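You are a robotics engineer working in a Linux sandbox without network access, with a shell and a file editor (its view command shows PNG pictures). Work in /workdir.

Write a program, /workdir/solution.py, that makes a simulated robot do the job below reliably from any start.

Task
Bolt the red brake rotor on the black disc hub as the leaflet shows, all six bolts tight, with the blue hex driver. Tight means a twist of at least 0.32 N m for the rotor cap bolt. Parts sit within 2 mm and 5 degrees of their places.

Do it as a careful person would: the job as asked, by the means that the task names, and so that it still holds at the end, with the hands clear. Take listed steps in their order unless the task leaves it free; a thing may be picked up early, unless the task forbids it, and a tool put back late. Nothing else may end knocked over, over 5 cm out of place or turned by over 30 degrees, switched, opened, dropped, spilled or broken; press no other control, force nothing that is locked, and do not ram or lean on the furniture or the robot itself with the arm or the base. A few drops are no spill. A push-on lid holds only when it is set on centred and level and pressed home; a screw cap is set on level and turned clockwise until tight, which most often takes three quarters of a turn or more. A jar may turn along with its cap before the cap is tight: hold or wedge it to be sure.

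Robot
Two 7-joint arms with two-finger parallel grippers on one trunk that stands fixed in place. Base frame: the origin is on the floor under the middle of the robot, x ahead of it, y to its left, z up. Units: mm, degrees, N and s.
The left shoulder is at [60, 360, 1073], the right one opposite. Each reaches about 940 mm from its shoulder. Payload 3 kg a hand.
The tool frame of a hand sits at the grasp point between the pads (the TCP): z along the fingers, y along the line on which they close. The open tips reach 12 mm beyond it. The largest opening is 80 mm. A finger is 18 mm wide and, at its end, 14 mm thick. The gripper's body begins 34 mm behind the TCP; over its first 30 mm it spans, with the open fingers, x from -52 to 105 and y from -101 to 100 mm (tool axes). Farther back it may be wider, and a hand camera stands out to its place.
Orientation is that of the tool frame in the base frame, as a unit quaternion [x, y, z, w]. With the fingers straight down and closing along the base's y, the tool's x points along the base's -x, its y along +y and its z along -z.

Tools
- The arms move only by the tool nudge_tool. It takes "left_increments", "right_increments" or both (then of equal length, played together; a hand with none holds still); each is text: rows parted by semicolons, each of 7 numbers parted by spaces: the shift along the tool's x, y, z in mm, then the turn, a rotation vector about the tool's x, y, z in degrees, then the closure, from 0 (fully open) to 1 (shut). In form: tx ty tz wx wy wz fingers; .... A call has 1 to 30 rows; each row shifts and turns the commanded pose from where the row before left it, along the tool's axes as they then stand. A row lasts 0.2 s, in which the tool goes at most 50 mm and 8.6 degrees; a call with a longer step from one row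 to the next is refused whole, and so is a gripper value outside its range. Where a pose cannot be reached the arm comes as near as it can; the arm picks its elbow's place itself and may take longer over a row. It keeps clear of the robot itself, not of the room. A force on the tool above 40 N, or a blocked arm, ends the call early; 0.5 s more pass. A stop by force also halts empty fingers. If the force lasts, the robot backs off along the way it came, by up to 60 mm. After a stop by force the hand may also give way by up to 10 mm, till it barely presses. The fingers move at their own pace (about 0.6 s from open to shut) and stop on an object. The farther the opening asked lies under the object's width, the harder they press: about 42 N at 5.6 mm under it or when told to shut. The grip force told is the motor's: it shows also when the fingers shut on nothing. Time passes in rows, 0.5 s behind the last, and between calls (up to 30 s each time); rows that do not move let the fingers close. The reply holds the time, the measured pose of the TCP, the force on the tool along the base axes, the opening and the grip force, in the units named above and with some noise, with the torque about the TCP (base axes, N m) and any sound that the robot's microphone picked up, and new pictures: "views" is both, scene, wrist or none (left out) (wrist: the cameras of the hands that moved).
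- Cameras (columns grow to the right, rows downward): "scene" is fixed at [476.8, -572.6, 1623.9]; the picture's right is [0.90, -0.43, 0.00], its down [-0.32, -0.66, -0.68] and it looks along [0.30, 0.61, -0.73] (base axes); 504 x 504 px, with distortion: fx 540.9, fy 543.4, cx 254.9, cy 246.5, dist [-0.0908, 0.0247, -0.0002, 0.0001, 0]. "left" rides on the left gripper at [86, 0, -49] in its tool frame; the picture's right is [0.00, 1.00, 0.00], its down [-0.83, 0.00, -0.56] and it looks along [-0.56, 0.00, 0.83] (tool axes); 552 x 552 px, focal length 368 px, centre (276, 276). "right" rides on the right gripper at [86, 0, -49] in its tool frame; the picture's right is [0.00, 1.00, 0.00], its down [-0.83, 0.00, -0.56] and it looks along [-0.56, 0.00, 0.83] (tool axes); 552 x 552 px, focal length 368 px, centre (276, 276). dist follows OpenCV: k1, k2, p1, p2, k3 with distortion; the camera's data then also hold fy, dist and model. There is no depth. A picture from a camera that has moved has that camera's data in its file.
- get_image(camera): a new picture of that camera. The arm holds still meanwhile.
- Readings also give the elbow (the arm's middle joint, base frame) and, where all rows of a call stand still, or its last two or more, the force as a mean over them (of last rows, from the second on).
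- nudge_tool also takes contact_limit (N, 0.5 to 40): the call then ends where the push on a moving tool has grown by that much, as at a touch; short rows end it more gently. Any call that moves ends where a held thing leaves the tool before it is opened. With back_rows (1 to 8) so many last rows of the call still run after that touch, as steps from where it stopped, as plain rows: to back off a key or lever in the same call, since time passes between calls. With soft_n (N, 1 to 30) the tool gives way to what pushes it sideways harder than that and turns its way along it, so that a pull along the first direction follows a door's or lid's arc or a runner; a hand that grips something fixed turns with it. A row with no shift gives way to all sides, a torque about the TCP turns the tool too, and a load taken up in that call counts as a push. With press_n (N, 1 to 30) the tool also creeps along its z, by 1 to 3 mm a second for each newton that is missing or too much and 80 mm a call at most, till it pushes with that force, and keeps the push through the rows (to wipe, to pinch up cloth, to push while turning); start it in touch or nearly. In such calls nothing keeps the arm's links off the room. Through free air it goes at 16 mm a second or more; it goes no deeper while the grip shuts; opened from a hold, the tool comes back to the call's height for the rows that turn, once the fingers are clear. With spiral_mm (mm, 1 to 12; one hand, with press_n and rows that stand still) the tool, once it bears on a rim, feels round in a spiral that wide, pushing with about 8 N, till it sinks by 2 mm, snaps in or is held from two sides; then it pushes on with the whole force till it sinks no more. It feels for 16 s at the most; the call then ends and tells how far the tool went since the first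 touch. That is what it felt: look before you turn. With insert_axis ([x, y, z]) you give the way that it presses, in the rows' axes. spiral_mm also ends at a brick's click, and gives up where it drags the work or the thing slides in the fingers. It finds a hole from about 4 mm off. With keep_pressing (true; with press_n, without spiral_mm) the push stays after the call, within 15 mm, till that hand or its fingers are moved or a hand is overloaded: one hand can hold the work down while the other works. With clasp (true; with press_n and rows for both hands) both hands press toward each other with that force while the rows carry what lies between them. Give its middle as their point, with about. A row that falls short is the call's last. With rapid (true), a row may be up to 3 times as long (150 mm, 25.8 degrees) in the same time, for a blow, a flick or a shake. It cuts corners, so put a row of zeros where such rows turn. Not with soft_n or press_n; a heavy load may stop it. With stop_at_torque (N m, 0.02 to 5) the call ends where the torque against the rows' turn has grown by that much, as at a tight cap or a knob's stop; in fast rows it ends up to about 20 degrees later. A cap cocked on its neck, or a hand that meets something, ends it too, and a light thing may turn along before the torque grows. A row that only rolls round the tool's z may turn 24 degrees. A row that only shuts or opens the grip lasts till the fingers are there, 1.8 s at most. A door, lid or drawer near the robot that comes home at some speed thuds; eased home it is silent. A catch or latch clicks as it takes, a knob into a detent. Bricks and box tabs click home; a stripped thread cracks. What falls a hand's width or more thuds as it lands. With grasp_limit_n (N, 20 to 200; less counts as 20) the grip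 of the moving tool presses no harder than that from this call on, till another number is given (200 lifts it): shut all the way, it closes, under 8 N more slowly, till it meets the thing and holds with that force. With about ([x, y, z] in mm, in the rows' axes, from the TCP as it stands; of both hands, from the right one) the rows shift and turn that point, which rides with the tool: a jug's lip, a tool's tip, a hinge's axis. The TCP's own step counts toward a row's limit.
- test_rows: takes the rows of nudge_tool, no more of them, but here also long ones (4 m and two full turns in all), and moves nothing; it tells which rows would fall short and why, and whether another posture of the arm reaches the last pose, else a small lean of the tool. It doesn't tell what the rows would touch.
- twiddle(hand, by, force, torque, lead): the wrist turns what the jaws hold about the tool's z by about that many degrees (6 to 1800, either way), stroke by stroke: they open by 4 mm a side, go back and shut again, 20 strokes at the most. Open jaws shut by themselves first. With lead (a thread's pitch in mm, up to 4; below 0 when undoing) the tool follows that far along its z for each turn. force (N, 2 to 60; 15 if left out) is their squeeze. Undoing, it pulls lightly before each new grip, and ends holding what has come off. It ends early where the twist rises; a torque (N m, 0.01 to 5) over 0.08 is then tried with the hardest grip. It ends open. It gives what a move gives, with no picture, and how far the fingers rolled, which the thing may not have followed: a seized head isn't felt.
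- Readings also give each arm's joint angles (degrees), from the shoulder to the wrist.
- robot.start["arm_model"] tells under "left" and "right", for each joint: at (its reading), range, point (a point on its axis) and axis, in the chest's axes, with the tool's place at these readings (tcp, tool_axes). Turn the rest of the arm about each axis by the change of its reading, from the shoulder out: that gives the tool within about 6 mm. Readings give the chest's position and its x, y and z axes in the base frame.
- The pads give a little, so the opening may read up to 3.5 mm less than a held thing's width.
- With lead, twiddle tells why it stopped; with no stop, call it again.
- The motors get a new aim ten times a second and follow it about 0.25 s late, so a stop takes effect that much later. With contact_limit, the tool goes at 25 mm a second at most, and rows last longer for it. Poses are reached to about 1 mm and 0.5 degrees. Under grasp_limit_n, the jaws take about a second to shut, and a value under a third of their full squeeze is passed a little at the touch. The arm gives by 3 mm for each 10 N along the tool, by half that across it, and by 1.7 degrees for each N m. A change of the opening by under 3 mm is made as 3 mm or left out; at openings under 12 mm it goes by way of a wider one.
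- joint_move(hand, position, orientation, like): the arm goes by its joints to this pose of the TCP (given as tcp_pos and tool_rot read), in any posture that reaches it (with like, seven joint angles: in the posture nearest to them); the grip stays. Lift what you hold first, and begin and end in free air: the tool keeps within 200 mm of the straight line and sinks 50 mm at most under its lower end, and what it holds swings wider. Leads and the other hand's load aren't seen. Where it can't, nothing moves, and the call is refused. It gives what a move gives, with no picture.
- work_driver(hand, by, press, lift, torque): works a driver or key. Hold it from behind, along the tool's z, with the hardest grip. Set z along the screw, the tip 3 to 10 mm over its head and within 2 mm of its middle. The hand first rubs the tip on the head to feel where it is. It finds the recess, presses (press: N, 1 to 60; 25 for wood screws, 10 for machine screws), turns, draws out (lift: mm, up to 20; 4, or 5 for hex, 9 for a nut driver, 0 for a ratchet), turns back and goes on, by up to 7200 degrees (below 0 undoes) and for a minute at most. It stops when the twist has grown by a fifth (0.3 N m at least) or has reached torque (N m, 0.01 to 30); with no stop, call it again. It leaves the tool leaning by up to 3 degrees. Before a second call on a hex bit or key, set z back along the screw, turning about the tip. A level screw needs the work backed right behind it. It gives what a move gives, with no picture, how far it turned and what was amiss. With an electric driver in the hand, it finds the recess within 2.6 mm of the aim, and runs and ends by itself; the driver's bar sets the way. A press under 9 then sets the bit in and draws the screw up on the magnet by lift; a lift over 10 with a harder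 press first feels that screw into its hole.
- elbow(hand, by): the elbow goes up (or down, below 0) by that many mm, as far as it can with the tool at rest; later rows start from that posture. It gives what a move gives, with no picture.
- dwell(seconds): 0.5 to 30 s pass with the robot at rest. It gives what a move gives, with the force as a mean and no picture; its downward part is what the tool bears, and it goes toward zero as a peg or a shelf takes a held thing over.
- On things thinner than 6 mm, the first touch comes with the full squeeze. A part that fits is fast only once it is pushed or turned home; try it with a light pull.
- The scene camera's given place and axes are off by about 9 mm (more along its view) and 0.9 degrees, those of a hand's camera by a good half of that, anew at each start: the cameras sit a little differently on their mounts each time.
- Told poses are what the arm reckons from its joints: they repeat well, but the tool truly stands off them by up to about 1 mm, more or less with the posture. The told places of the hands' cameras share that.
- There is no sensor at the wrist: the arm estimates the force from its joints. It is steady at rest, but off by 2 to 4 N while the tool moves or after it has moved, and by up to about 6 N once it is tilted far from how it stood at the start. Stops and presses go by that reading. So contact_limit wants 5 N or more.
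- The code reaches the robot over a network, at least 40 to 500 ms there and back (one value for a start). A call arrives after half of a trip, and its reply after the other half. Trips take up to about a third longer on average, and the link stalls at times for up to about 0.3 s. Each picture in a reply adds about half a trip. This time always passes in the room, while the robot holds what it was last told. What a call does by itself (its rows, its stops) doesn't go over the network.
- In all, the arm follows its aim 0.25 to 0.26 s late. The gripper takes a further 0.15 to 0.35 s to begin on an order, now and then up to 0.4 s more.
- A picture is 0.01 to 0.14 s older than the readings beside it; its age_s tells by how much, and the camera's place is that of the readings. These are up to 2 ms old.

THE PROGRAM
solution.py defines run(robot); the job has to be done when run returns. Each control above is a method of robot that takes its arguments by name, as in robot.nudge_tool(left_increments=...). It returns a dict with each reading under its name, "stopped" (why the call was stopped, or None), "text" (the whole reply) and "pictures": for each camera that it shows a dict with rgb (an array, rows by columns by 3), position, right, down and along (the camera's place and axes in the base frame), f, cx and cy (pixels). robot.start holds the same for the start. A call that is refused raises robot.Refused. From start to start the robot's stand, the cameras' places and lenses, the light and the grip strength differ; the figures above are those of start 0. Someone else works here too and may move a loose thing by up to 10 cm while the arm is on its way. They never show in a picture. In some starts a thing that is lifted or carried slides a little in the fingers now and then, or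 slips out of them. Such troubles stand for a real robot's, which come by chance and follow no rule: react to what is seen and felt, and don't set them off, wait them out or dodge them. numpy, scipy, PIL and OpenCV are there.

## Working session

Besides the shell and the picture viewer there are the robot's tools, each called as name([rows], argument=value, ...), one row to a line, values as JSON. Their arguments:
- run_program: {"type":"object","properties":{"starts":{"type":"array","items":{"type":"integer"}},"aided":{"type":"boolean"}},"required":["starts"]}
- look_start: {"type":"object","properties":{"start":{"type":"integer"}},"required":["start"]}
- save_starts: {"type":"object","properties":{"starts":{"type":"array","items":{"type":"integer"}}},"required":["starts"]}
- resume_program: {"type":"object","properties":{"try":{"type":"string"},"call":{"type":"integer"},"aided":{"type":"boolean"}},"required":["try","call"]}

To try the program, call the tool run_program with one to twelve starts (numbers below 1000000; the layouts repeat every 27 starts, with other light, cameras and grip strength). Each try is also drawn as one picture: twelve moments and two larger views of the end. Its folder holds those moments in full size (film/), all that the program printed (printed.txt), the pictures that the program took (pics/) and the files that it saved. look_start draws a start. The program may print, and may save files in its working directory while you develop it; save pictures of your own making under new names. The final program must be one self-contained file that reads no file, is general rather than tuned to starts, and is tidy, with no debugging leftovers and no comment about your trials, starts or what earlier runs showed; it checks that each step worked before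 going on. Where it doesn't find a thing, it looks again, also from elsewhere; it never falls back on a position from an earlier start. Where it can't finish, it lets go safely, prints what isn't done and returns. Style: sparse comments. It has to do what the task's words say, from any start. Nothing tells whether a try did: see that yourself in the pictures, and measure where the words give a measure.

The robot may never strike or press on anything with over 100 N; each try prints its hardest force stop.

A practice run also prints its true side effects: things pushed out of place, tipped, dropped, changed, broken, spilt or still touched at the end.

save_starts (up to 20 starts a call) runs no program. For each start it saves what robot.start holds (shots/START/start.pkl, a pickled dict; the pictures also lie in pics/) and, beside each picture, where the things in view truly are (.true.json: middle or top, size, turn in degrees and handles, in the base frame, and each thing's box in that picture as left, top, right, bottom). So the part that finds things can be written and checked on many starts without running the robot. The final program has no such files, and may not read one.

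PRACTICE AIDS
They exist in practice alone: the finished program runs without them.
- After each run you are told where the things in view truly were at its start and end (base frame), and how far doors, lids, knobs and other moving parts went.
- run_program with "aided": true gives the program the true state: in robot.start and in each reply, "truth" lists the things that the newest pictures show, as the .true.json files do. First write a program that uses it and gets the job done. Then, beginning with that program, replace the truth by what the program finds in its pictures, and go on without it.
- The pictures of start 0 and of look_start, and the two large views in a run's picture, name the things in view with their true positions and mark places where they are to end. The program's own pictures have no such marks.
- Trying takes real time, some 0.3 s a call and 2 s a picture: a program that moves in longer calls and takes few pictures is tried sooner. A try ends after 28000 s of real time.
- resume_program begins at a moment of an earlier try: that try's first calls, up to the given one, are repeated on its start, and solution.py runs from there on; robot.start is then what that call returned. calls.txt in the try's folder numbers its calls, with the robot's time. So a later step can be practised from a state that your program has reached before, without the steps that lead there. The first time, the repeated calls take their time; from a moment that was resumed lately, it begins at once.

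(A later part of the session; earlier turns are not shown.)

```bash
cd /workdir; sed -n 450,885p dev/e_job.py
```

```text
        arm.go(pick.moved(UP * 3), mm=4)
        if not arm.touch(pick.moved(-UP * 4.5), 0.7) or abs(arm.pose.p[2] - pick.p[2] + TIP_GAP) > 2:
            raise Trouble('the rack was not felt where it was seen')
        dbg('felt', arm.pose.p - pick.p)  #D
        bolt.p[2] += arm.pose.p[2] - pick.p[2] + TIP_GAP
        arm.go(Pose([*arm.aim.p[:2], arm.pose.p[2] + TIP_GAP], arm.aim.R))
        arm.shut('bolt', bolt.p)
        self.bolt = Pose(arm.pose.inverse()(bolt.p - UP * SAG) * [1, 0, 1], self.place.R.T)
        arm.go(arm.aim.moved(UP * 13), mm=3)

    def lower_bolt(self, R, mouth, see, depth):
        """Feels the held bolt into the hole at mouth() and lets go of it there; tells whether it went in."""
        arm = self.right

        def tip_at(point):
            return Pose(mouth()(point) + UP * BOLT_LENGTH - R @ self.bolt.p, R)

        def hover(height):
            # The tip is to show against the plain surface round the hole, and past the axle if the hand is pitched.
            pitch = Pose(vec(), R).tilt
            return tip_at(vec(0, min(pitch, 11), height)) @ Pose(vec(1 + pitch / 5))

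        arm.travel(hover(5), mm=30, hold=2)
        flat = tip_at(vec()).p[2]
        for attempt, miss in enumerate(PECKS):
            if attempt:
                # The camera can't tell a bolt that has slid down from one that is off sideways, so its height is felt.
                arm.go(tip_at(UP * 6), tip_at(BESIDE + UP * 6), mm=3)
                if not arm.touch(tip_at(BESIDE - UP * 6), 0.6):
                    break
                flat = arm.pose.p[2]
                dbg('flat', tip_at(vec()).p[2] - flat, arm.width)  #D
                arm.go(tip_at(BESIDE + UP * 12), hover(12), hover(5.5), mm=4, hold=2)
            view = arm.look()
            see(view)
            self.see_bolt(view, mouth().p[2] + view.tool.p[2] - flat if attempt else None)
            arm.settle(tip_at(miss + UP * 3))
            arm.touch(tip_at(miss - UP * (depth + 3)), 0.6)
            dbg('depth', flat - arm.pose.p[2], arm.pose.p - tip_at(miss).p, self.bolt)  #D
            if flat - arm.pose.p[2] > depth - 1.5:
                arm.open(13.5)
                arm.go(arm.pose.moved(UP * 22), mm=4)
                return True
        arm.go(arm.pose.moved(UP * 8), mm=3)
        return False

    def see_bolt(self, view, tip_height):
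        bolt = view.tool @ self.bolt
        if tip_height:
            bolt.p[2] = tip_height + BOLT_LENGTH
        view.hide(bolt(cylinder(3.5, -HEAD_HEIGHT, 0)))
        shanks = [bolt.moved(polar(x, view.tool.yaw)) for x in (0, -2, 2, -4)]
        self.bolt = view.tool.inverse() @ seen('bolt', SHANK, view, shanks, (0, 1), (5, 3, 2), 0.2)
        self.bolt.p[1] /= 2

    def start_bolt(self):
        def mouth():
            hole = self.hole(len(self.heights))
            return upright(hole, bearing(hole - self.at['rotor'].p))

        if not self.lower_bolt(self.place.R, mouth, self.see_rotor, 3):
            self.return_bolt()
            raise Trouble('the bolt does not enter its hole')
        self.check_bolt()

    def return_bolt(self):
        if self.lower_bolt(self.right.source.R, lambda: self.at['rack'] @ Pose(self.taken), self.see_rack, 6):
            self.slots.append(self.taken)

    def check_bolt(self):
        arm, number = self.right, len(self.heights)
        above = Pose(self.hole(number, STARTED + 22) - self.place.R @ self.bolt.p, self.place.R)
        arm.go(above, hold=2)
        view = arm.look()
        self.see_rotor(view)
        head = self.hole(number, STARTED)
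        if level(seen('bolt', RECESS, view, [Pose(head)], (0, 1), (4, 2), 0.35).p - head) > 2.2:
            raise Trouble('the bolt does not stand in its hole')
        self.heights.append(STARTED)

    # ------------------------------------------------------------ the driver

    def see_driver(self, view, free=(0, 1, 2)):
        """Finds the driver in the hand: its handle, its tip, and from both its lean."""
        for _ in range(3):
            handle = seen('driver', HANDLE, view, slid(view, self.handle)[:None if 2 in free else 1], free, least=0.35)
            ends = (handle @ Pose(TIP + vec(x)) for x in (0, shaft_end(view, handle)))
            tips = [fit(SHAFT, [view], end, (0, 1), (4, 2)) for end in ends]
            poses = [handle.moved(0, np.degrees(np.cross(unit(tip.p - handle.p), handle.R[:, 2]))) for tip in tips]
            kept, swung = (match(HANDLE, [view], fit(HANDLE, [view], p, free)) + 0.2 * tip_shows(view, p)
                           for p in poses)
            self.handle = view.tool.inverse() @ poses[int(swung > kept + 0.06)]
        self.tip = self.handle(TIP)
        dbg('driver', self.handle, self.tip)  #D

    def take_driver(self):
        """Takes the handle by its middle or, if it leans on something, near an end, to stand it in its block first."""
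        arm, driver, others = self.right, self.at['driver'], self.obstacles('driver')

        def merit(grip):
            room = min(hand_clearance(grip, others), 20) + 20 * min(finger_clearance(grip, 40, others), 3)
            return room + arm.split(grip)[6] / 200 - abs(offsets[grip])

        hands = {hand_pose(driver.p, driver.yaw + turn) @ Pose(vec(-x)): x for turn in (0, 180) for x in (0, 26, -26)}
        offsets = {arm.leaned(hand, hand(-TIP)): x for hand, x in hands.items()}
        grip = max(filter(arm.can_roll, offsets), key=merit)
        self.handle = Pose(vec(offsets[grip]), DOWN)
        arm.open(40)
        arm.travel(arm.leaned(grip.moved(UP * 40), grip.p), hold=2)
        self.at['driver'] = seen('driver', HANDLE, arm.look(), around(driver))
        grip = self.at['driver'] @ driver.inverse() @ grip
        if arm.touch(grip, 5, 8):
            raise Trouble('the fingers met the driver')
        arm.shut('driver', self.at['driver'](TIP))
        tip, self.tip = self.at['driver'](TIP), self.handle(TIP)
        arm.go(*(arm.leaned(grip.moved(UP * z), tip + UP * z) for z in (20, 40, 64)), mm=6, hold=2)
        self.see_driver(arm.look())

    def over_screw(self, point):
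        """The hand, wound back for a stroke, with the tip at this point."""
        arm = self.right
        R = hand_pose(point, arm.yaw_at(point, WOUND_BACK)).R
        return arm.leaned(Pose(point - R @ self.tip + UP * 4, R), point).moved(-UP * 4)

    def torque_up(self, slack_width):
        """Turns on in small steps until the handle prises the fingers apart or the twist is high."""
        arm = self.right
        rest = arm.twist
        for _ in range(10):
            if not arm.can_roll(arm.aim @ Pose(vec(), rot('z', 3.5))):
                break
            arm.roll(3.5, self.tip, 4, after=3)
            if arm.width > slack_width + 0.25 or arm.twist - rest > 0.75:
                return True
        return False

    def draw_bit(self, unwind):
        """A bit under twist sticks in its socket: unwind it first, and pull no harder than a touch."""
        arm = self.right
        for turn in (unwind, 4, -8, 12):
            arm.roll(-turn, self.tip, 6, after=1)
            if not arm.touch(arm.pose.moved(UP * 8), 2, 7):
                return
        raise Trouble('the bit sticks in the bolt')

    def aim_driver(self, number):
        """A picture leaves the driver's depth in the fingers vague, so its tip feels the rotor between two bolts."""
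        arm = self.right

        def look(point, free):
            arm.go(self.over_screw(point), mm=4, hold=2)
            view = arm.look()
            self.see_rotor(view)
            self.see_driver(view, free)

        spot = self.at['rotor'](polar(24, self.first_hole + ORDER[number] + 30))
        arm.go(self.over_screw(arm.aim(self.tip) * [1, 1, 0] + UP * (spot[2] + 18)), mm=4)
        look(spot + UP * 18, (0, 1, 2))
        if not arm.touch(self.over_screw(spot - UP * 7), 1.5):
            raise Trouble('the driver does not meet the rotor')
        dbg('felt tip', arm.pose(self.tip) - spot)  #D
        self.handle.p[2] += arm.pose(self.tip)[2] - self.hole(number)[2]
        self.tip = self.handle(TIP)
        arm.go(self.over_screw(spot + UP * (STARTED + 4)), mm=4)
        look(self.hole(number, STARTED + 3), (0, 1))
        if abs(self.handle.p[2]) > 6 or self.handle.tilt > 2.5:
            raise Trouble('the driver has slid in the fingers')

    def tighten(self):
        arm, number, sunk = self.right, self.tight, False
        arm.travel(self.over_screw(self.hole(number, 28)), mm=30)
        for _ in range(16):
            before, arm.aim.p[2] = self.heights[number], arm.pose.p[2]
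            if not sunk:
                self.aim_driver(number)
                slack_width = arm.width
            goal = self.over_screw(self.hole(number, before + 2.5))
            arm.aim.p[2] = arm.pose.p[2]
            arm.settle(goal)
            angle, step, torque = (300, 20, 0.6) if before > HEAD_HEIGHT + 1.5 else (240, 9, 0.35)
            stopped = arm.roll(angle, self.tip, step, before=[0] * 3, press_n=6, stop_at_torque=torque)
            height = arm.pose(self.tip)[2] + SOCKET - self.hole(number)[2]
            dbg('stroke', before, height, stopped)  #D
            if stopped and abs(height - HEAD_HEIGHT) < 2.3 and self.torque_up(slack_width):
                self.tight, self.heights[number] = number + 1, HEAD_HEIGHT
                return self.draw_bit(11)
            sunk = 0.15 < before - height < 3.2
            if sunk:
                self.heights[number] = height
            if stopped:
                self.draw_bit(4)
            arm.roll(arm.split(arm.aim)[6] - arm.split(goal)[6], self.tip, 24, before=[0 if stopped else -10.5, 0])
        raise Trouble('the driver does not take the bolt')

    def return_driver(self):
        arm = self.right
        yaw = arm.split(arm.source)[6]
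        R = rot('z', yaw + wrap(self.home.yaw - yaw, 180))

        def at(depth):
            tip = self.at['block'].p - UP * depth
            return arm.leaned(Pose(tip, R) @ Pose(-TIP) @ self.handle.inverse(), tip)

        arm.travel(at(-26), mm=30, hold=2)
        view = arm.look()
        self.see_driver(view)
        mouth = seen('block', BLOCK, view, around(self.at['block']))
        for miss in [vec(), *circle(1.2, n=4)]:
            self.at['block'] = mouth.moved(miss)
            arm.settle(at(-3))
            if not arm.touch(at(6), 1):
                break
            arm.go(at(-3))
        else:
            raise Trouble('the driver does not enter its block')
        arm.go(at(20), at(BLOCK_HEIGHT - 3), mm=4, contact_limit=8)
        arm.touch(at(BLOCK_HEIGHT + 3), 1)
        dbg('stowed', arm.pose(self.tip) - self.at['block'].p)  #D
        arm.open(40)
        arm.go(arm.leaned(arm.aim.moved(UP * 35), arm.aim.p), mm=8)
        self.at['driver'] = self.home

    # ------------------------------------------------------------ fallen things

    def pinches(self, kind, rod, body, others):
        """The grips across a rod that have room, the best first. A rod's origin is its tip."""
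        ground, merits = body[:, 2].min(), {}
        others = others[others[:, 2] > ground + 2]
        for spot, skew, (pitch, x) in product(kind.spots, range(-180, 180, 15), PINCHES):
            R = hand_pose(rod.p, bearing(-rod.R[:, 2]) + skew, pitch).R
            pick = Pose(rod(UP * spot) - R @ vec(x, 0, kind.bite), R)
            pick.p[2] += max(0, ground + 0.3 - lowest_fingertip(pick, GAPE))
            room = self.room(pick, GAPE, others) if self.right.reaches(pick) else -1
            if room > 0 and self.room(pick, GAPE, body) > 0.5:
                merits[pick] = min(room, 8) - kind.spots.index(spot) - 3 * abs(R[:, 1] @ rod.R[:, 2]) - abs(pitch) / 20
        return sorted(merits, key=merits.get, reverse=True)

    def stowings(self, kind, rod, picks, others, mouth):
        """Picks, each with a pose of the hand that stands the rod over a hole with its tip free to go in."""
        arm, others = self.right, others[level(others - mouth) > 23]
        for pick in picks:
            held = pick.inverse() @ rod
            x, y, z = -held.R[:, 2]
            ideal = np.degrees(np.arctan2(x, z))
            for lean in kind.leans * int(abs(y) < 0.05 and -95 < ideal < 55):
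                turns = (hand_pose(mouth, yaw, ideal - np.sign(ideal) * lean).R for yaw in range(0, 360, 10))
                places = [Pose(mouth - R @ held.p, R) for R in turns]
                rooms = {p: self.room(p.moved(-UP * kind.depth), GAPE, others) for p in places
                         if lowest_fingertip(p, GAPE) > mouth[2] + kind.depth and arm.reaches(p) and not arm.sags(p)}
                yield from ((pick, p) for p in sorted(rooms, key=rooms.get, reverse=True) if rooms[p] > 0)

    def layings(self, kind, rod, body, picks, others):
        """Picks, each with a pose of the hand that lays the rod down in the open, where it can be pinched well."""
        def slope(pick, pitch):
            return abs(hand_pose(vec(), 0, pitch).R[2] @ pick.R.T @ rod.R[:, 2]) // 0.3

        pitches = np.roll((0, 15, -20, 22, -40), self.layings_made)
        for pick, pitch in sorted(product(picks, pitches), key=lambda pair: slope(*pair)):
            for spot, yaw in product(self.at['rack'](FREE_SPOTS), range(0, 360, 30)):
                place = hand_pose(spot, yaw, pitch)
                laid = (place @ pick.inverse())(body)
                drop = UP * (spot[2] - min(laid[:, 2].min(), lowest_fingertip(place, GAPE)))
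                place, heading = place.moved(drop), bearing(place.R @ pick.R.T @ -rod.R[:, 2])
                again = [hand_pose(place.p, heading + kind.turn + rolled, kind.pitch) for rolled in (0, 20, -20)]
                if (all(self.right.reaches(p) and self.room(p, GAPE, others) > 4 for p in (place, *again))
                        and cdist(laid + drop, others).min() > 8 and self.at['rack'].inverse()(laid)[:, 0].min() > -60):
                    yield pick, place

    def shoving(self, body, push, others):
        """An opening and a pose from which one finger can push a small thing that way."""
        ground, way = body[:, 2].min(), bearing(push)
        others = others[(others[:, 2] > ground + 2) & (level(others - body[0]) < 260)]
        for skew, aside, turn, pitch, y in SHOVES:
            R, opening = hand_pose(push, way + turn + skew, pitch).R, 2 * abs(y) - 10
            start = Pose(body.mean(0) + polar(aside, way + 90) - 11 * unit(push) - R @ vec(0, y, FINGERTIP), R)
            start.p[2] += ground + 1.2 - lowest_fingertip(start, opening)
            if self.room(start.moved(push), opening, others) > 0:
                while finger_clearance(start, opening, body) < 1.5:
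                    start.p -= 2 * unit(push)
                stages = (start.moved(push * share) for share in np.linspace(0, 1, 12))
                if all(self.right.reaches(p) and self.room(p, opening, others) > 0 for p in stages):
                    return opening, start

    def shove(self, kind, rod, body, others):
        """Pushes a thing along the ground to where there is more room to pinch it."""
        arm, rack, middle = self.right, self.at['rack'], body.mean(0)
        low = others[abs(others[:, 2] - middle[2] - 8) < 11]

        def is_free(push):
            x, y, _ = rack.inverse()(middle + push)
            track = np.linspace(middle, middle + push)
            return x > -55 and abs(y + 110) > 15 and cdist(track[:, :2], low[:, :2]).min(initial=9) > 3

        def merit(push):
            grips = len(self.pinches(kind, rod.moved(push), body + push, others))
            return min(grips, 20) + level(middle + push - self.at['hub'].p) / 8 - level(push) / 10

        pushes = (polar(length, rack.yaw + way) for length in (25, 55, 100) for way in range(0, 360, 15))
        for push in sorted(filter(is_free, pushes), key=merit, reverse=True):
            opening, start = self.shoving(body, push, others) or (None, None)
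            if start and arm.manages(start, start.moved(push)):
                dbg('shove', push, merit(push), opening, start)  #D
                arm.open(opening)
                arm.travel(start @ Pose(vec(z=-25)), hold=2)
                arm.go(start.moved(UP * 3), mm=3, contact_limit=7)
                arm.touch(start.moved(-UP * 4), 0.7)
                arm.go(Pose([*start.p[:2], arm.pose.p[2] + 1.5], start.R))
                arm.go(arm.aim.moved(push), mm=3, contact_limit=8)
                arm.go(arm.aim.moved(-3 * unit(push)), arm.aim.moved(-3 * unit(push)) @ Pose(vec(z=-45)), mm=4)
                return arm.open(68)
        raise Trouble('there is no room for the hand where the part has fallen')

    def pick_up(self, pick, body):
        arm = self.right
        arm.open(GAPE)
        arm.travel(pick @ Pose(vec(z=-20)), hold=2)
        arm.go(pick.moved(UP * 3), mm=3, contact_limit=7)
        if lowest_fingertip(pick, GAPE) < body[:, 2].min() + 1 and arm.touch(pick.moved(-UP * 3.5), 0.7, slack=0.7):
            dbg('felt', arm.pose.p - pick.p)  #D
            arm.go(Pose([*arm.aim.p[:2], arm.pose.p[2] + 0.4], arm.aim.R))
        else:
            arm.settle(pick)
        arm.shut('fallen part', body)
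        if np.ptp(body, axis=0).max() > 50:
            # A long thing may reach under the rotor.
            high, way = pick.moved(UP * 45), bearing(self.at['rack'](FREE_SPOTS[0]) - pick.p)
            distance = np.clip(150 - level(body - self.at['hub'].p).min(), 0, 90)
            arm.go(high, high.moved(polar(distance, way)), mm=5, contact_limit=8)
        else:
            arm.go(arm.aim @ Pose(vec(z=-20)), mm=4)

    def peck(self, place, depth):
        """Feels the level beside the hole, then pecks round the place until the tip sinks below it."""
        arm, beside = self.right, self.at['rack'].R @ BESIDE
        arm.travel(place.moved(beside + UP * 10), mm=25, hold=2)
        if arm.touch(place.moved(beside - UP * 8), 0.7):
            dbg('flat', arm.pose.p - place.p)  #D
            place = Pose([*place.p[:2], arm.pose.p[2]], place.R)
            for miss in SPIRAL:
                arm.go(arm.pose.moved(UP * 2.5), place.moved(miss + UP * 2.5), mm=3, hold=1)
                arm.touch(place.moved(miss - UP * depth), 0.7)
                dbg('peck', miss[:2], place.p[2] - arm.pose.p[2])  #D
                if place.p[2] - arm.pose.p[2] > depth / 2:
                    return
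        raise Trouble('the hole was not felt')

    def retrieve(self, kind, rod, body, mouth):
        """Stands a fallen thing in a hole, or else brings it where that can be done at a later go."""
        def feasible(plans):
            return next((plan for plan in islice(plans, 40) if arm.manages(*plan)), None)

        arm, others = self.right, np.vstack([self.obstacles(kind.name), self.at['rack'](BOARD_EDGE)])
        picks = self.pinches(kind, rod, body, others)
        stowing = feasible(self.stowings(kind, rod, picks, others, mouth))
        plan = stowing or feasible(self.layings(kind, rod, body, picks, others))
        dbg('retrieve', len(picks), bool(stowing), plan)  #D
        if not plan:
            return self.shove(kind, rod, body, others)
        pick, place = plan
        self.pick_up(pick, body)
        if stowing:
            self.peck(place, kind.depth)
        else:
            self.layings_made += 1
            arm.travel(place.moved(UP * 10), mm=25, hold=2)
            arm.touch(place.moved(-UP * 4), 1)
        arm.open(GAPE)
        arm.go(arm.pose @ Pose(vec(z=-45)), mm=5)
        arm.open(68)

    def recover_bolt(self):
        bolt, rack = self.locate_bolt(), self.at['rack']
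        empty = [slot for slot in SLOTS[::-1] if all(level(slot - other) > 1 for other in self.slots)]
        found = [slot for slot in empty if np.linalg.norm(bolt.p - rack(slot) - UP * HEAD_HEIGHT) < 3]
        if found:
            self.slots += found
        elif np.linalg.norm(bolt.p - self.hole(len(self.heights), STARTED)) < 2.2:
            self.heights.append(STARTED)
        else:
            self.retrieve(FALLEN_BOLT, bolt @ Pose(-UP * BOLT_LENGTH), bolt(SHAPES['bolt']), rack(empty[0]))

    def recover_driver(self):
        driver, block = self.at['driver'], self.at['block']
        self.retrieve(FALLEN_DRIVER, driver @ Pose(TIP), driver(SHAPES['driver']), block.p)
        self.locate_driver(block.p + vec(-40, 0, 20))

    # ------------------------------------------------------------ the end

    def inspect(self):
        views = [self.right.look_at(self.at['rotor'].p, 150, roll) for roll in (-30, 60, 150)]
        self.at['rotor'] = fit(ROTOR, views, self.at['rotor'])
        for number in range(6):
            heads = [fit(HEAD, views, Pose(self.hole(number, z)), (0, 1, 2), (4, 2)) for z in (HEAD_HEIGHT, STARTED)]
            head = max(heads, key=lambda head: match(HEAD, views, head))
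            self.heights[number] = head.p[2] - self.hole(number)[2]
            dbg('head', number, head.p - self.hole(number), match(HEAD, views, head))  #D
            if match(HEAD, views, head) < 0.3 or self.heights[number] > HEAD_HEIGHT + 1.2:
                self.tight = min(self.tight, number)
        if self.tight < 6:
            raise Trouble('a bolt is not down on the rotor')
        self.inspected = True

    def finish(self):
        left, right = self.left, self.right
        put_back = {'bolt': [self.return_bolt], 'driver': [self.return_driver]}.get(right.holds, [])
        for action in (left.let_go, left.park, *put_back, right.let_go, right.park):
            try:
                action()
            except (Trouble, right.robot.Refused) as trouble:
                print(f'{action.__name__}: {trouble}')
        if not self.mounted:
            print('Not done: the rotor is not on the hub and no bolt is in.')
        elif not self.inspected:
            print(f'Not done: {len(self.heights)} of the 6 bolts are in and {self.tight} are tight.')
        elif self.next_step():
            print('The six bolts are tight, but the driver may not be back in its block.')
        else:
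            print('Done: the rotor is on the hub and its six bolts are tight.')


def run(robot):
    job, troubles = Job(robot), 0
    for step in islice(iter(job.next_step, None), STEPS):
        try:
            step()
            mark(job, step.__name__)  #D
        except (Trouble, robot.Refused) as trouble:
            print(f'{step.__name__}: {trouble}')
            troubles += 1
            job.surveyed = False
            for arm in (job.left, job.right):
                arm.aim = arm.pose
            failed(job, trouble)  #D
            if troubles == PATIENCE:
                break
    job.finish()
```

```bash
cd /workdir; cat dev/b_vis.py dev/c_parts.py
```

```text
# ---------------------------------------------------------------- pictures

CHANNELS = {'light': (.33, .34, .33), 'dark': (-.33, -.34, -.33), 'red': (1, -.7, -.3), 'blue': (-.7, -.3, 1),
            'wood': (1, -.3, -.7), 'cool': (0, .5, .5), 'crimson': (1, -1.5, .5)}
CAMERA = Pose([86, 0, -48.9], Rotation.from_matrix([[0, -.8271, -.5621], [1, 0, 0], [0, -.5621, .8271]]).as_matrix())


class View:
    """A hand camera's picture. mount, the camera's offset from its nominal place, is shared by its pictures."""

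    def __init__(self, picture, tcp, mount, opening):
        axes = np.array([picture['right'], picture['down'], picture['along']]).T
        self.tool = Pose(tcp, Rotation.from_matrix(axes).as_matrix() @ CAMERA.R.T)
        self.nominal = self.tool @ CAMERA
        self.rgb = picture['rgb'].astype(np.float32)
        self.f, self.centre = picture['f'], np.array([picture['cx'], picture['cy']]) - 0.5
        self.mount, self.opening = mount, opening
        self.cache = {'all': np.ones(self.rgb.shape[:2], np.float32)}
        self.hide_fingers()

    def hide_fingers(self):
        self.cache['free'] = self.cache['all'].copy()
        for side in (1, -1):
            for ys, zs in (((-.5, 15), (-5, 12)), ((8, 30), (-34, -4))):
                self.hide(self.tool(box((-9.5, 9.5), side * (self.opening / 2 + np.array(ys)), zs)))

    def hide(self, solid):
        cv2.fillConvexPoly(self.cache['free'], cv2.convexHull(self.project(solid).astype(np.int32)), 0)

    def camera(self, mount=None):
        mount = self.mount if mount is None else mount
        return self.nominal @ Pose(mount[:3], spin(mount[3:]))

    def project(self, points, mount=None):
        q = self.camera(mount).inverse()(points)
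        return q[..., :2] / np.maximum(q[..., 2:], 1.0) * self.f + self.centre

    def channel(self, name):
        if name not in self.cache:
            if name in CHANNELS:
                image = cv2.GaussianBlur(self.rgb @ np.float32(CHANNELS[name]), (0, 0), 0.7)
            elif name == 'black':
                light = self.channel('light')
                image = np.clip(2.6 - 3 * light / np.median(light), 0, 1)
            elif name == 'log':
                image = np.log(self.channel('light') + 8)
            elif name == 'streak':
                image = cv2.morphologyEx(self.channel('log'), cv2.MORPH_BLACKHAT, np.ones((13, 13)))
            elif name == 'colour':
                image = np.log(cv2.GaussianBlur(self.rgb, (0, 0), 0.7) + 15)
            elif name == 'glint':
                steel = self.channel('colour').min(2)
                bars = (np.uint8(stencil([(oblong(12.5, 0.5), 1)], 12, 1, yaw) > 0.5) for yaw in range(0, 180, 15))
                broad = np.max([cv2.morphologyEx(steel, cv2.MORPH_OPEN, bar) for bar in bars], 0)
                image = cv2.GaussianBlur(np.clip(steel - broad - 0.1, 0, 0.5), (0, 0), 3) * self.channel('free')
            elif name == 'gloom':
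                image = -60 * self.channel('log')
            else:
                image = self.channel(name[:-4]) / (self.channel('light') + 15)
            self.cache[name] = image
        return self.cache[name]

    def sample(self, name, uv):
        return map_coordinates(self.channel(name), [uv[..., 1], uv[..., 0]], order=1)

    def plan(self, name, centre, half, step):
        """The level plane through centre as seen from above (rows along y), and where the picture covers it."""
        axis = np.arange(-half, half + step / 2, step)
        grid = np.dstack([*np.meshgrid(axis, axis), np.zeros((len(axis),) * 2)]) + centre
        uv = self.project(grid).astype(np.float32)
        image, free = (cv2.remap(self.channel(n), uv[..., 0], uv[..., 1], cv2.INTER_LINEAR) for n in (name, 'free'))
        return image, free > 0.99


class Edge:
    """A closed flat outline, counterclockwise round where the channel is high, on a wall that deep."""

    def __init__(self, points, channel, wall=0.0, step=4.0):
        ring = np.vstack([points, points[:1]])
        s = np.r_[0, np.cumsum(np.linalg.norm(np.diff(ring, axis=0), axis=1))]
        at = np.linspace(0, s[-1], max(6, int(s[-1] / step)), endpoint=False) + 0.3

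        def on_ring(d):
            return np.stack([np.interp(d, s, ring[:, i], period=s[-1]) for i in range(3)], -1)

        self.points, self.tangents = on_ring(at), unit(on_ring(at + step / 4) - on_ring(at - step / 4))
        self.channel, self.wall = channel, wall

    def samples(self, camera):
        outward = np.cross(self.tangents, UP)
        sight = self.points - camera.p
        shows_wall = np.sum(outward * sight, 1) < 0
        normals = unit(np.cross(sight, self.tangents))
        return self.points - np.outer(shows_wall, UP) * self.wall, normals


class Solid:
    """A convex body on which the channel is high; it is seen by its silhouette."""

    def __init__(self, points, channel, step=4.0):
        self.points, self.channel, self.step = np.reshape(points, (-1, 3)), channel, step

    def samples(self, camera):
        q = camera.inverse()(self.points)
        hull = cv2.convexHull(np.float32(q[:, :2] / np.maximum(q[:, 2:], 1.0)), returnPoints=False).ravel()
        ring = self.points[np.r_[hull, hull[0]]]
        s = np.r_[0, np.cumsum(np.linalg.norm(np.diff(ring, axis=0), axis=1))]
        at = np.arange(self.step / 2, s[-1], self.step)
        points = np.stack([np.interp(at, s, ring[:, i]) for i in range(3)], -1)
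        tangents = np.diff(ring, axis=0)[np.searchsorted(s, at) - 1]
        return points, unit(np.cross(tangents, points - camera.p))


class Line:
    """A straight edge; the channel falls toward outward."""

    def __init__(self, start, end, outward, channel, n=10):
        self.points, self.outward, self.channel = np.linspace(start, end, n), outward, channel

    def samples(self, camera):
        normals = unit(np.cross(self.points - camera.p, self.points[-1] - self.points[0]))
        return self.points, normals * np.sign(normals @ self.outward)[:, None]


def circle(radius, centre=(0, 0, 0), n=24):
    return polar(radius, np.arange(n) * 360 / n) + centre


def cylinder(radius, low, high, centre=(0, 0, 0)):
    return np.vstack([circle(radius, vec(z=z) + centre) for z in (low, high)])


def oblong(x, y):
    return np.array([[-x, -y, 0], [x, -y, 0], [x, y, 0], [-x, y, 0]], float)


def box(xs, ys, zs):
    return np.stack(np.meshgrid(xs, ys, zs, indexing='ij'), -1).reshape(-1, 3).astype(float)


def find_edges(view, model, pose, reach, within='free'):
    """Model points in view, their normals in the picture, and the best edge within reach pixels of each."""
    camera = pose.inverse() @ view.camera()
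    offsets = np.arange(-reach - 1.5, reach + 1.6, 0.5)
    found = []
    for channel in sorted({piece.channel for piece in model}):
        points, normals = map(np.vstack, zip(*(piece.samples(camera) for piece in model if piece.channel == channel)))
        uv = view.project(pose(points))
        normals = unit((normals @ camera.R)[:, :2])
        line = uv[:, None] + offsets[:, None] * normals[:, None]
        seen = view.sample(within, line[:, [0, -1]]).min(1) > 0.99
        points, normals, uv, line = points[seen], normals[seen], uv[seen], line[seen]
        profile = view.sample(channel, line)
        fall, inner = profile[:, :-4] - profile[:, 4:], offsets[2:-2]
        peaks = (fall[:, 1:-1] >= fall[:, :-2]) & (fall[:, 1:-1] > fall[:, 2:])
        best = np.argmax(peaks * fall[:, 1:-1] * np.exp(-0.5 * (inner[1:-1] / reach) ** 2), 1) + 1
        row = np.arange(len(best))
        a, b, c = fall[row, best - 1], fall[row, best], fall[row, best + 1]
        offset = inner[best] + 0.25 * (a - c) / np.minimum(a - 2 * b + c, -1e-6)
        weight = peaks[row, best - 1] * np.clip((b - 2) / (4 + 0.1 * view.sample('light', uv)), 0, 1)
        found.append(np.c_[points, normals, uv + np.clip(offset, -reach, reach)[:, None] * normals, weight])
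    return np.vstack(found)


LEVEL, FLAT, FREE = (0, 1, 2, 5), (0, 1, 5), (0, 1, 2, 3, 4, 5)


def pad_outline(opening):
    edges = [((8.7, 9.55, -3), (8.7, 9.5, 9.5), (0, 1, 0)), ((-7.5, 8, -4.75), (7.5, 8, -4.75), (0, 1, 0)),
             ((8.7, 7.5, 11.06), (8.7, 1.5, 11.06), (0, 0, 1)), ((-8.7, 1.5, -4.3), (-8.7, 6.5, -4.3), (-1, 0, 0))]
    return [Line(*((np.add(p, vec(y=opening / 2)) * side) for p in (a, b)), np.multiply(out, side), 'dark')
            for side in ([1, 1, 1], [1, -1, 1]) for a, b, out in edges]


def softened(miss, scale):
    return np.sign(miss) * scale * np.sqrt(np.log1p((miss / scale) ** 2))


def misses(view, pose, edges, mount=None):
    return np.sum((view.project(pose(edges[:, :3]), mount) - edges[:, 5:7]) * edges[:, 3:5], 1)


def match(model, views, pose):
    """The share of the outline that lies on edges, in the picture where it is least."""
    found = [(v, find_edges(v, model, pose, 2)) for v in views]
    return min(np.sum((abs(misses(v, pose, e)) < 1) & (e[:, 7] > 0.25)) / max(len(e), 10) for v, e in found)


def fit(model, views, pose, free=LEVEL, reaches=(6, 4, 2.5, 2), calibrate=False):
    """Refines the free parts of a pose and, on request, the camera's mount."""
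    mount, n = views[0].mount, len(free)

    def changed(x):
        step = np.zeros(6)
        step[list(free)] = x[:n]
        return pose.moved(step[:3], step[3:])

    def cost(x):
        at, trial = changed(x), mount + x[n:] if calibrate else None
        miss = np.concatenate([misses(v, fixed or at, e, trial) for v, fixed, e in found])
        prior = trial / np.repeat([5, .5 if model else .01], 3) if calibrate else []
        return np.r_[softened(miss, reach / 4) * np.sqrt(weights), prior, x[:n] * 0.02]

    for reach in reaches:
        found = [(v, None, find_edges(v, model, pose, reach)) for v in views if model]
        if calibrate:
            found += [(v, v.tool, find_edges(v, pad_outline(v.opening), v.tool, reach, 'all')) for v in views]
        weights = np.concatenate([e[:, 7] for _, _, e in found])
        if weights.sum() < 4:
            break
        x = least_squares(cost, np.zeros(n + 6 * calibrate), x_scale='jac', max_nfev=15).x
        pose = changed(x)
        if calibrate:
            mount += x[n:]
    return pose


def seat_camera(views):
    """Finds the camera's place on its mount from the finger pads, which stay put while the background changes."""
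    view = views[0]
    points, normals = map(np.vstack, zip(*(line.samples(CAMERA) for line in pad_outline(view.opening))))
    across = 3 * unit((normals @ CAMERA.R)[:, :2])

    def contrast(shifts):
        q = CAMERA.inverse()(points) - shifts[:, None]
        uv = np.float32(q[..., :2] / q[..., 2:] * view.f + view.centre)
        step = np.mean([v.sample('log', uv + across) - v.sample('log', uv - across) for v in views], 0)
        step = np.clip(step, -.2, 1) * (abs(uv - view.centre).max(2) < view.centre[0] - 4)
        step = step.reshape(len(shifts), 8, -1).mean(2)
        return step[:, [0, 1, 4, 5]].min(1) + 2 * step.mean(1)

    layers = np.stack([box(range(-18, 19), range(-18, 19), [z]) for z in range(-22, 23)])
    view.mount[:] = *layers.reshape(-1, 3)[np.argmax([contrast(layer) for layer in layers])], 0, 0, 0
    fit([], views, view.tool, (), calibrate=True)
    for v in views:
        v.hide_fingers()


def stencil(polygons, half, step, yaw):
    """A plan-view template from (outline, value) pairs."""
    fine, size = step / 4, int(half / step) * 2 + 1
    image = np.zeros((size * 4,) * 2, np.float32)
    for outline, value in polygons:
        pixels = (outline @ rot('z', yaw).T)[:, :2] / fine + size * 2 - 0.5
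        cv2.fillPoly(image, [np.round(pixels).astype(np.int32)], value)
    return cv2.resize(image, (size, size), interpolation=cv2.INTER_AREA)


def correlate(image, template):
    return cv2.filter2D(np.float32(image), -1, np.float32(template), borderType=cv2.BORDER_CONSTANT)


def peak(score, centre, step):
    row, column = np.unravel_index(np.argmax(score), score.shape)
    return score[row, column], centre + vec(column - score.shape[1] // 2, row - score.shape[0] // 2) * step


def densest(views, mark, size, centre, half):
    """The point of a box round which all the pictures show most of a mark: a channel and its least value."""
    grid = centre + box(*(np.arange(-h, h + 1, 8) for h in half))
    score = 1.0
    for view in views:
        blur = size * view.f / np.linalg.norm(view.camera().p - centre)
        view.cache['density'] = cv2.GaussianBlur(np.float32(view.channel(mark[0]) > mark[1]), (0, 0), blur)
        score = score * (view.sample('density', view.project(grid)) + 0.01)
    return Pose(grid[np.argmax(score)]) if score.max() > 0.05 ** len(views) else None


def evolve(cost, bounds, rounds, seed=0):
    return differential_evolution(cost, bounds, maxiter=rounds, popsize=rounds, tol=0, recombination=0.9, seed=seed,
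                                  polish=False, updating='deferred', vectorized=True)


def hunt(views, sketch, centre, half, tilt, yaw):
    """The pose, however tilted, that lays a sketch's points on their marks, or beside them where it says so."""
    maps = []
    for view in views:
        for points, (channel, least), on in sketch:
            marked = view.channel(channel) > least
            image = np.sqrt(cv2.distanceTransform(np.uint8(~marked), cv2.DIST_L2, 3)) if on else 3 * marked
            maps.append((view, points, np.float32(np.where(view.channel('free'), image, 1))))

    def turns(x):
        return spin(x[:, 3:] * [1, 1, 0]) @ spin(x[:, 3:] * [0, 0, 1])

    def cost(x):
        R, total = turns(x.T).transpose(0, 2, 1), 0
        for view, points, image in maps:
            uv = np.float32(view.project(points @ R + x.T[:, None, :3] + centre))
            total += cv2.remap(image, uv[..., 0], uv[..., 1], cv2.INTER_LINEAR, borderValue=3).mean(1)
        return total

    bounds = [(-b, b) for b in (half, half, half, tilt, tilt, yaw)]
    x = min((evolve(cost, bounds, 70, seed) for seed in range(2)), key=lambda result: result.fun).x
    return Pose(centre + x[:3], turns(x[None])[0])


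# ---------------------------------------------------------------- the parts

HOLE_RADIUS = 22.0
HOLES = -3.0 + 60 * np.arange(6)

# Rotor: the origin is the middle of its top face. A window is given by radius and the angles of its two sides.
WINDOW = np.array([[29.5, -15, 14], [31, -19.2, 19.6], [34, -18.7, 23.7], [36, -17.8, 25.9], [39, -16.1, 29.5],
                   [42, -14.5, 32.5], [45, -12.7, 35.7], [48, -11.1, 38.4], [51, -9.2, 41.3], [54, -7.5, 43.9],
                   [57, -5.6, 46.6], [60, -3.9, 48.8], [62, -2.5, 48.6], [63, 0, 46]])
WINDOWS = [np.vstack([polar(WINDOW[:, 0], WINDOW[:, 2]), polar(63, np.arange(42, 0, -4)),
                      polar(WINDOW[::-1, 0], WINDOW[::-1, 1]), polar(29.5, np.arange(-10, 14, 5))]) @ rot('z', a)
           for a in range(0, 360, 60)]
ROTOR = ([Edge(w, 'red', wall=2) for w in WINDOWS]
         + [Edge(circle(65.2, n=90), 'red'), Edge(circle(79.7, n=90), 'light', wall=0.8)]
         + [Edge(circle(2.4, polar(69 if k % 2 else 74.5, 10 * k, -0.3)), 'dark', step=2.5) for k in range(36)])
SPOKES, PANES = (np.vstack([polar(rows[:, 0], rows[:, 1:].mean(1) + a) for a in range(first, 360, 60)])
                 for rows, first in ((WINDOW[1:-2:2], 30), (WINDOW[3:-3:2], 0)))
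RED = 'crimsonness', 0.65
ROTOR_SKETCH = [(np.vstack([SPOKES, circle(25, n=12), circle(64, n=18)]), RED, True),
                (np.vstack([PANES, circle(8, n=6), circle(72, n=18)]), RED, False)]
PEG_HEIGHT = 30.0

# Hub: the origin is on its axis, level with the tops of the six bosses.
HUB_HEIGHT, UNDER_FLANGE = 121.0, -21.6
CAP = [Solid(cylinder(9.45, 4.8, 9.8), 'light', 2)]
FLANGES = [Solid(cylinder(29, z, z + 3.3), 'dark') for z in (UNDER_FLANGE, -71.5)]
HUB_BODY = CAP + FLANGES
HUB_HOLES = [Edge(circle(2.3, polar(HOLE_RADIUS, a)), 'dark', step=1.5) for a in HOLES]


def find_hub(view, centre, half, z):
    step, score = 2.0, 0
    for height, outer, inner, weight in ((-19, 27, 0, 1), (-70, 27, 0, 1), (9, 7, 0, -.7), (0, 21, 14, .7),
                                         (-19, 42, 34, -1), (-70, 42, 34, -1)):
        image = np.multiply(*view.plan('black', vec(centre[0], centre[1], z + height), half + 44, step))
        ring = stencil([(circle(outer), 1), (circle(inner), 0)], outer + 2, step, 0)
        score = score + weight * correlate(image, ring / ring.sum())
    score, p = peak(score, vec(centre[0], centre[1], z), step)
    return Pose(p) if score > 1.0 else None


def fit_hub(views, guess):
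    body = fit(HUB_BODY, views, guess, (0, 1, 2), (9, 6, 4, 2.5))

    def hole_contrast(yaw):
        holes = body.p + polar(HOLE_RADIUS, HOLES + yaw)[:, None]
        return sum(np.median(v.sample('log', v.project(holes + circle(3.5, n=12))), 1).sum()
                   - v.sample('log', v.project(holes + circle(1, n=6))).mean(1).sum() for v in views)

    yaw = max(np.arange(-30, 30), key=hole_contrast)
    return fit(HUB_BODY + HUB_HOLES, views, upright(body.p, yaw), reaches=(3, 2, 2))


# Rack: the origin is the middle of its top face; it runs along its y.
RACK_HEIGHT = 18.0
SLOTS = [vec(y=y) for y in range(70, -71, -28)]
RACK = [Solid(box((-7.1, 7.1), (-81.8, 81.8), (-RACK_HEIGHT, 0)), 'wood', 3)]


def head_at(top):
    return Edge(circle(4.0, top - UP * 0.7), 'cool', step=1.2)


# Bolt: the origin is the middle of the head's top.
HEAD_HEIGHT, BOLT_LENGTH = 5.0, 13.0
HEAD = [head_at(vec())]
RECESS = [Edge(circle(2.2, vec(z=-0.3)), 'dark', step=0.8)]
SHANK = [Solid(cylinder(2.35, 1.25 - BOLT_LENGTH, -6), 'cool', 0.5)]
# A loose bolt's rims and sides as points and tangents, about its middle, with y toward the camera.
RIMS = (3.95, 6.3, 15), (2.2, 6.5, 30), (3.95, 1.5, 15), (2.1, -6.4, 30)
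BOLT_OUTLINE = np.array([(polar(r, a, z), polar(1, a + 90)) for r, z, step in RIMS for a in np.arange(7.5, 360, step)]
                        + [(vec(side * (4 if z > 1.5 else 2.35), 0, z), UP)
                           for side in (1, -1) for z in np.arange(-5.3, 6)])


def fit_loose_bolt(views, middle):
    """Gives a score and the bolt's pose. Steel mirrors its surroundings, so any change across the outline counts."""
    points, tangents = BOLT_OUTLINE[:, 0], BOLT_OUTLINE[:, 1]

    def inside(q):
        return (abs(q[..., 2]) < 6.5) & (level(q) < np.where(q[..., 2] > 1.5, 3.9, 2.05))

    def cost(x):
        centres, axes, score = middle + x[:3].T, polar(np.sin(x[3]), x[4], np.cos(x[3])), 0
        for view in views:
            eye = unit(view.camera().p - middle)
            side = unit(np.cross(eye, axes))
            R = np.stack([side, np.cross(axes, side), axes], 1)
            uv, onward = (view.project(q @ R + centres[:, None]) for q in (points, points + tangents))
            across, eye = unit(onward - uv)[..., ::-1] * [1, -1], (R @ eye)[:, None]
            a, b = (cv2.remap(view.channel('colour'), np.float32(uv + k * across), None, cv2.INTER_LINEAR)
                    for k in (1, -1))
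            hidden = np.any([inside(points + step * eye) for step in (0.5, 2, 4, 7)], 0)
            change = np.minimum(2 * np.linalg.norm(a - b, axis=2), 1) - 0.45
            score += np.sum(change * ~hidden * np.linalg.norm(np.cross(tangents, eye), axis=2), 1) / len(views)
        return -score

    rests = (0, 1), (70, 80), (70, 80), (40, 90), (90, 140), (179, 180)
    fits = (evolve(cost, [(-5, 5)] * 3 + [np.radians(tilts), (0, 360)], 32, seed) for seed, tilts in enumerate(rests))
    found = min(fits, key=lambda result: result.fun)
    R = rot('z', found.x[4]) @ rot('y', np.degrees(found.x[3]))
    return -found.fun, Pose(middle + found.x[:3], R) @ Pose(UP * BOLT_LENGTH / 2)


def find_rack(view, centre, half, board):
    middle, step, found = vec(centre[0], centre[1], board + RACK_HEIGHT / 2), 2.0, []
    image, covered = view.plan('woodness', middle, half + 108, step)
    wood = np.clip(5 * image - 0.5, 0, 1) * covered
    for yaw in range(-45, 46, 3):
        t = stencil([(oblong(32, 102), -1), (oblong(8, 82), 1)], 108, step, yaw)
        found.append((*peak(correlate(wood, t / np.where(t > 0, t[t > 0].sum(), -t[t < 0].sum())), middle, step), yaw))
    score, p, yaw = max(found, key=lambda f: f[0])
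    return upright(p + UP * RACK_HEIGHT / 2, yaw) if score > 0.55 else None


# Driver: the origin is the middle of the handle, which runs along its x. Block: the origin is the mouth of its hole.
def rounded_box(x, y, z, r):
    ball = np.vstack([circle(r * np.cos(a), vec(z=r * np.sin(a)), 16) for a in np.radians(np.arange(-90, 91, 22.5))])
    return box((r - x, x - r), (r - y, y - r), (r - z, z - r))[:, None] + ball


TIP = vec(z=-113.7)
HANDLE = [Solid(rounded_box(38.7, 8.25, 9.35, 4.5), 'blue', 1.5)]
SHAFT = [Solid(cylinder(1.65, 0, 35), 'gloom', 1), Line((-1.75, -0.7, 0), (-1.75, 0.7, 0), (-1, 0, 0), 'gloom', 30)]
DRIVER = HANDLE + [Solid(cylinder(5, -26.5, -12), 'blue', 2), Solid(cylinder(2.1, TIP[2], -34), 'gloom', 2)]
BLUE = 'blueness', 0.45
DRIVER_SKETCH = [(box((-36, -18, 0, 18, 36), (-6, 6), (-7, 7)), BLUE, True),
                 (box([0], [0], range(-24, -9, 3)), BLUE, True),
                 (box([0], [0], range(-110, -36, 4)), ('streak', 0.4), True)]
BLOCK_HEIGHT = 39.5
BLOCK = [Solid(box((-15.9, 15.9), (-15.9, 15.9), (-BLOCK_HEIGHT, 0)), 'wood', 3)]


def shaft_end(view, handle):
    """Follows the dark shaft outward; gives how far its end lies off the model's tip, along the handle."""
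    along = np.arange(25, -35, -0.25)
    light = view.sample('log', view.project(handle(TIP + box(along, (-1.2, 0, 1.2), [0])))).reshape(-1, 3).min(1)
    return along[np.argmax(light > np.median(light[:40]) + 0.5)] + 1.75


def tip_shows(view, handle):
    """Whether the picture is dark at the tip, and light beyond it and to both sides."""
    light = view.sample('log', view.project(handle(TIP + [vec(0.5), vec(-3.3), vec(0, 3), vec(0, -3)])))
    return light[1:].min() > light[0] + 0.5
```

```bash
cd /workdir; cat dev/z_debug.py | head -80; ls runs/059_start219; cat runs/059_start219/printed.txt | cut -c1-200 | tail -50
```

```text
# ---------------------------------------------------------------- development only
import pickle, sys, time, traceback
np.set_printoptions(suppress=True, precision=2, linewidth=220)
LOG, STATE = [], {'calls': 0, 'time': 0.0, 'seen': set(), 'out': open('trace.txt', 'w')}
Pose.__repr__ = lambda s: '<%.2f %.2f %.2f y%.2f t%.2f>' % (*s.p, s.yaw, s.tilt)


def dbg(*items):
    def show(v):
        return '%.2f' % v if isinstance(v, float) else '[%s]' % ' '.join(map(show, v)) if isinstance(v, (list, tuple)) else str(v)
    print('%4d %6.1f' % (STATE['calls'], STATE['time']), *map(show, items), file=STATE['out'], flush=True)


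class Spy:
    def __init__(self, robot):
        self.robot, self.start, self.Refused = robot, robot.start, robot.Refused

    def __getattr__(self, name):
        def call(**kw):
            reply = getattr(self.robot, name)(**kw)
            STATE['calls'] += 1
            STATE['time'] = reply.get('time', STATE['time'])
            STATE['reply'] = reply
            if name == 'get_image':
                STATE['picture'] = reply['pictures'][kw['camera']]
                STATE['truth'] = reply.get('truth', [])
            return reply
        return call


_send, _look = Arm.send, Arm.look


def send(self, rows, **options):
    try:
        return _send(self, rows, **options)
    finally:
        r, s = STATE['reply'], self.side
        dbg('   ', s[0], sys._getframe(1).f_code.co_name, len(rows), self.pose, 'e', self.pose.p - self.aim.p, 'f', r[s + '_ft_force'], 'tw', float(self.twist), 'w', self.width, 'g', r[s + '_grasp_force'],
            (r['stopped'] or '')[:100], 'OUT OF REACH' * ('out of reach' in r['text']), *[l for l in r['text'].split('\n') if 'sound' in l or 'first touch' in l])


def look(self):
    aim = self.aim
    view = _look(self)
    dbg('    look', len(LOG), 'e', view.tool.p - aim.p, Rotation.from_matrix(view.tool.R @ aim.R.T).as_rotvec(degrees=True))
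    LOG.append(dict(side=self.side, tcp=view.tool.p, mount=self.mount.copy(), width=self.width, truth=STATE['truth'], where=sys._getframe(1).f_code.co_name))
    pickle.dump(dict(LOG[-1], picture=STATE['picture']), open('v%03d.pkl' % (len(LOG) - 1), 'wb'))
    for t in STATE['truth']:
        key = str((t['name'], t['centre'], t.get('yaw'), t.get('tilt')))
        if key not in STATE['seen'] and any(w in t['name'] for w in ('brake rotor', 'hub', 'hex', 'bolt')) and t['centre'][2] != 825:
            STATE['seen'].add(key)
            dbg('        TRUE', t['name'], t['centre'], t.get('yaw'), t.get('tilt'), t.get('foot_top_z'))
    return view


Arm.send, Arm.look = send, look


def failed(job, trouble):
    dbg('##### TROUBLE', trouble)
    print('at call', STATE['calls'], STATE['time'])
    mark(job, 'trouble')
    for camera in ('scene', 'right'):
        for t in job.right.robot.get_image(camera=camera).get('truth', []):
            dbg('        NOW', t['name'], t['centre'], t.get('yaw'), t.get('tilt'), t.get('foot_top_z')) if any(w in t['name'] for w in ('red brake', 'hub', 'hex', 'bolt')) and t['centre'][2] != 825 else 0


def mark(job, name):
    dbg('=====', name)
    def plain(v):
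        return ('Pose', v.p, v.R) if isinstance(v, Pose) else {k: plain(x) for k, x in v.items()} if isinstance(v, dict) else v
    state = {k: plain(v) for k, v in vars(job).items() if not isinstance(v, Arm)}
    for arm in (job.left, job.right):
        state[arm.side] = {k: plain(v) for k, v in vars(arm).items() if k != 'robot'}
    pickle.dump((STATE['calls'], state), open('state_%04d_%s.pkl' % (STATE['calls'], name), 'wb'))


calls.txt
film
film.png
pics
printed.txt
solution.py
state_0039_survey.pkl
state_0077_mount_rotor.pkl
state_0087_take_bolt.pkl
state_0096_start_bolt.pkl
state_0106_take_bolt.pkl
state_0118_start_bolt.pkl
state_0128_take_bolt.pkl
state_0138_start_bolt.pkl
state_0146_take_driver.pkl
state_0197_tighten.pkl
state_0247_tighten.pkl
state_0298_tighten.pkl
state_0307_return_driver.pkl
state_0317_take_bolt.pkl
state_0318_trouble.pkl
state_0354_survey.pkl
state_0389_recover_bolt.pkl
state_0422_trouble.pkl
state_0440_trouble.pkl
state_0458_trouble.pkl
state_0476_trouble.pkl
state_0542_survey.pkl
state_0558_trouble.pkl
state_0610_trouble.pkl
state_0656_survey.pkl
state_0672_trouble.pkl
state_0704_trouble.pkl
state_0766_trouble.pkl
state_0852_trouble.pkl
state_0920_survey.pkl
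state_0920_trouble.pkl
trace.txt
v000.pkl
v001.pkl
v002.pkl
v003.pkl
v004.pkl
v005.pkl
v006.pkl
v007.pkl
v008.pkl
v009.pkl
v010.pkl
v011.pkl
v012.pkl
v013.pkl
v014.pkl
v015.pkl
v016.pkl
v017.pkl
v018.pkl
v019.pkl
v020.pkl
v021.pkl
v022.pkl
v023.pkl
v024.pkl
v025.pkl
v026.pkl
v027.pkl
v028.pkl
v029.pkl
v030.pkl
v031.pkl
v032.pkl
v033.pkl
v034.pkl
v035.pkl
v036.pkl
v037.pkl
v038.pkl
v039.pkl
v040.pkl
v041.pkl
v042.pkl
v043.pkl
v044.pkl
v045.pkl
v046.pkl
v047.pkl
v048.pkl
v049.pkl
v050.pkl
v051.pkl
v052.pkl
v053.pkl
v054.pkl
v055.pkl
v056.pkl
v057.pkl
v058.pkl
v059.pkl
v060.pkl
v061.pkl
v062.pkl
v063.pkl
v064.pkl
v065.pkl
v066.pkl
v067.pkl
v068.pkl
v069.pkl
v070.pkl
v071.pkl
v072.pkl
v073.pkl
v074.pkl
v075.pkl
v076.pkl
v077.pkl
v078.pkl
v079.pkl
v080.pkl
v081.pkl
v082.pkl
v083.pkl
v084.pkl
v085.pkl
v086.pkl
v087.pkl
v088.pkl
v089.pkl
v090.pkl
v091.pkl
v092.pkl
v093.pkl
v094.pkl
v095.pkl
v096.pkl
v097.pkl
v098.pkl
v099.pkl
v100.pkl
v101.pkl
v102.pkl
v103.pkl
v104.pkl
v105.pkl
v106.pkl
v107.pkl
v108.pkl
v109.pkl
v110.pkl
v111.pkl
v112.pkl
v113.pkl
v114.pkl
v115.pkl
v116.pkl
v117.pkl
v118.pkl
v119.pkl
v120.pkl
v121.pkl
v122.pkl
v123.pkl
v124.pkl
v125.pkl
v126.pkl
v127.pkl
v128.pkl
v129.pkl
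v130.pkl
v131.pkl
v132.pkl
v133.pkl
v134.pkl
v135.pkl
v136.pkl
v137.pkl
v138.pkl
v139.pkl
v140.pkl
v141.pkl
v142.pkl
v143.pkl
v144.pkl
v145.pkl
v146.pkl
v147.pkl
v148.pkl
v149.pkl
v150.pkl
v151.pkl
v152.pkl
v153.pkl
v154.pkl
v155.pkl
v156.pkl
v157.pkl
v158.pkl
v159.pkl
v160.pkl
v161.pkl
v162.pkl
v163.pkl
v164.pkl
v165.pkl
v166.pkl
v167.pkl
v168.pkl
v169.pkl
v170.pkl
v171.pkl
v172.pkl
v173.pkl
v174.pkl
v175.pkl
v176.pkl
v177.pkl
v178.pkl
v179.pkl
v180.pkl
v181.pkl
v182.pkl
v183.pkl
v184.pkl
v185.pkl
v186.pkl
v187.pkl
v188.pkl
v189.pkl
v190.pkl
v191.pkl
v192.pkl
v193.pkl
v194.pkl
v195.pkl
v196.pkl
v197.pkl
v198.pkl
v199.pkl
v200.pkl
v201.pkl
v202.pkl
v203.pkl
v204.pkl
v205.pkl
v206.pkl
v207.pkl
v208.pkl
v209.pkl
v210.pkl
v211.pkl
v212.pkl
v213.pkl
v214.pkl
v215.pkl
v216.pkl
v217.pkl
v218.pkl
v219.pkl
v220.pkl
v221.pkl
v222.pkl
v223.pkl
v224.pkl
v225.pkl
v226.pkl
v227.pkl
v228.pkl
v229.pkl
v230.pkl
v231.pkl
v232.pkl
v233.pkl
v234.pkl
v235.pkl
v236.pkl
v237.pkl
v238.pkl
v239.pkl
v240.pkl
v241.pkl
v242.pkl
v243.pkl
v244.pkl
v245.pkl
v246.pkl
v247.pkl
v248.pkl
v249.pkl
v250.pkl
v251.pkl
v252.pkl
v253.pkl
v254.pkl
v255.pkl
v256.pkl
v257.pkl
v258.pkl
v259.pkl
v260.pkl
v261.pkl
v262.pkl
v263.pkl
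v264.pkl
v265.pkl
v266.pkl
v267.pkl
v268.pkl
v269.pkl
v270.pkl
v271.pkl
v272.pkl
v273.pkl
v274.pkl
v275.pkl
v276.pkl
v277.pkl
v278.pkl
v279.pkl
v280.pkl
v281.pkl
v282.pkl
v283.pkl
v284.pkl
v285.pkl
v286.pkl
start_bolt: the bolt is not in the fingers
at call 318 667.3
recover_bolt: the fallen part is not in the fingers
at call 422 910.6
survey: the rotor was not found
at call 440 924.6
survey: the rotor was not found
at call 458 937.3
survey: the rotor was not found
at call 476 950.3
recover_bolt: there is no room for the hand where the part has fallen
at call 558 1013.4
survey: out of the right arm's reach
at call 610 1058.4
recover_bolt: there is no room for the hand where the part has fallen
at call 672 1103.3
survey: out of the right arm's reach
at call 704 1131.9
survey: out of the right arm's reach
at call 766 1180.3
survey: out of the right arm's reach
at call 852 1250.3
recover_driver: there is no room for the hand where the part has fallen
at call 920 1302.2
Not done: 3 of the 6 bolts are in and 3 are tight.
```

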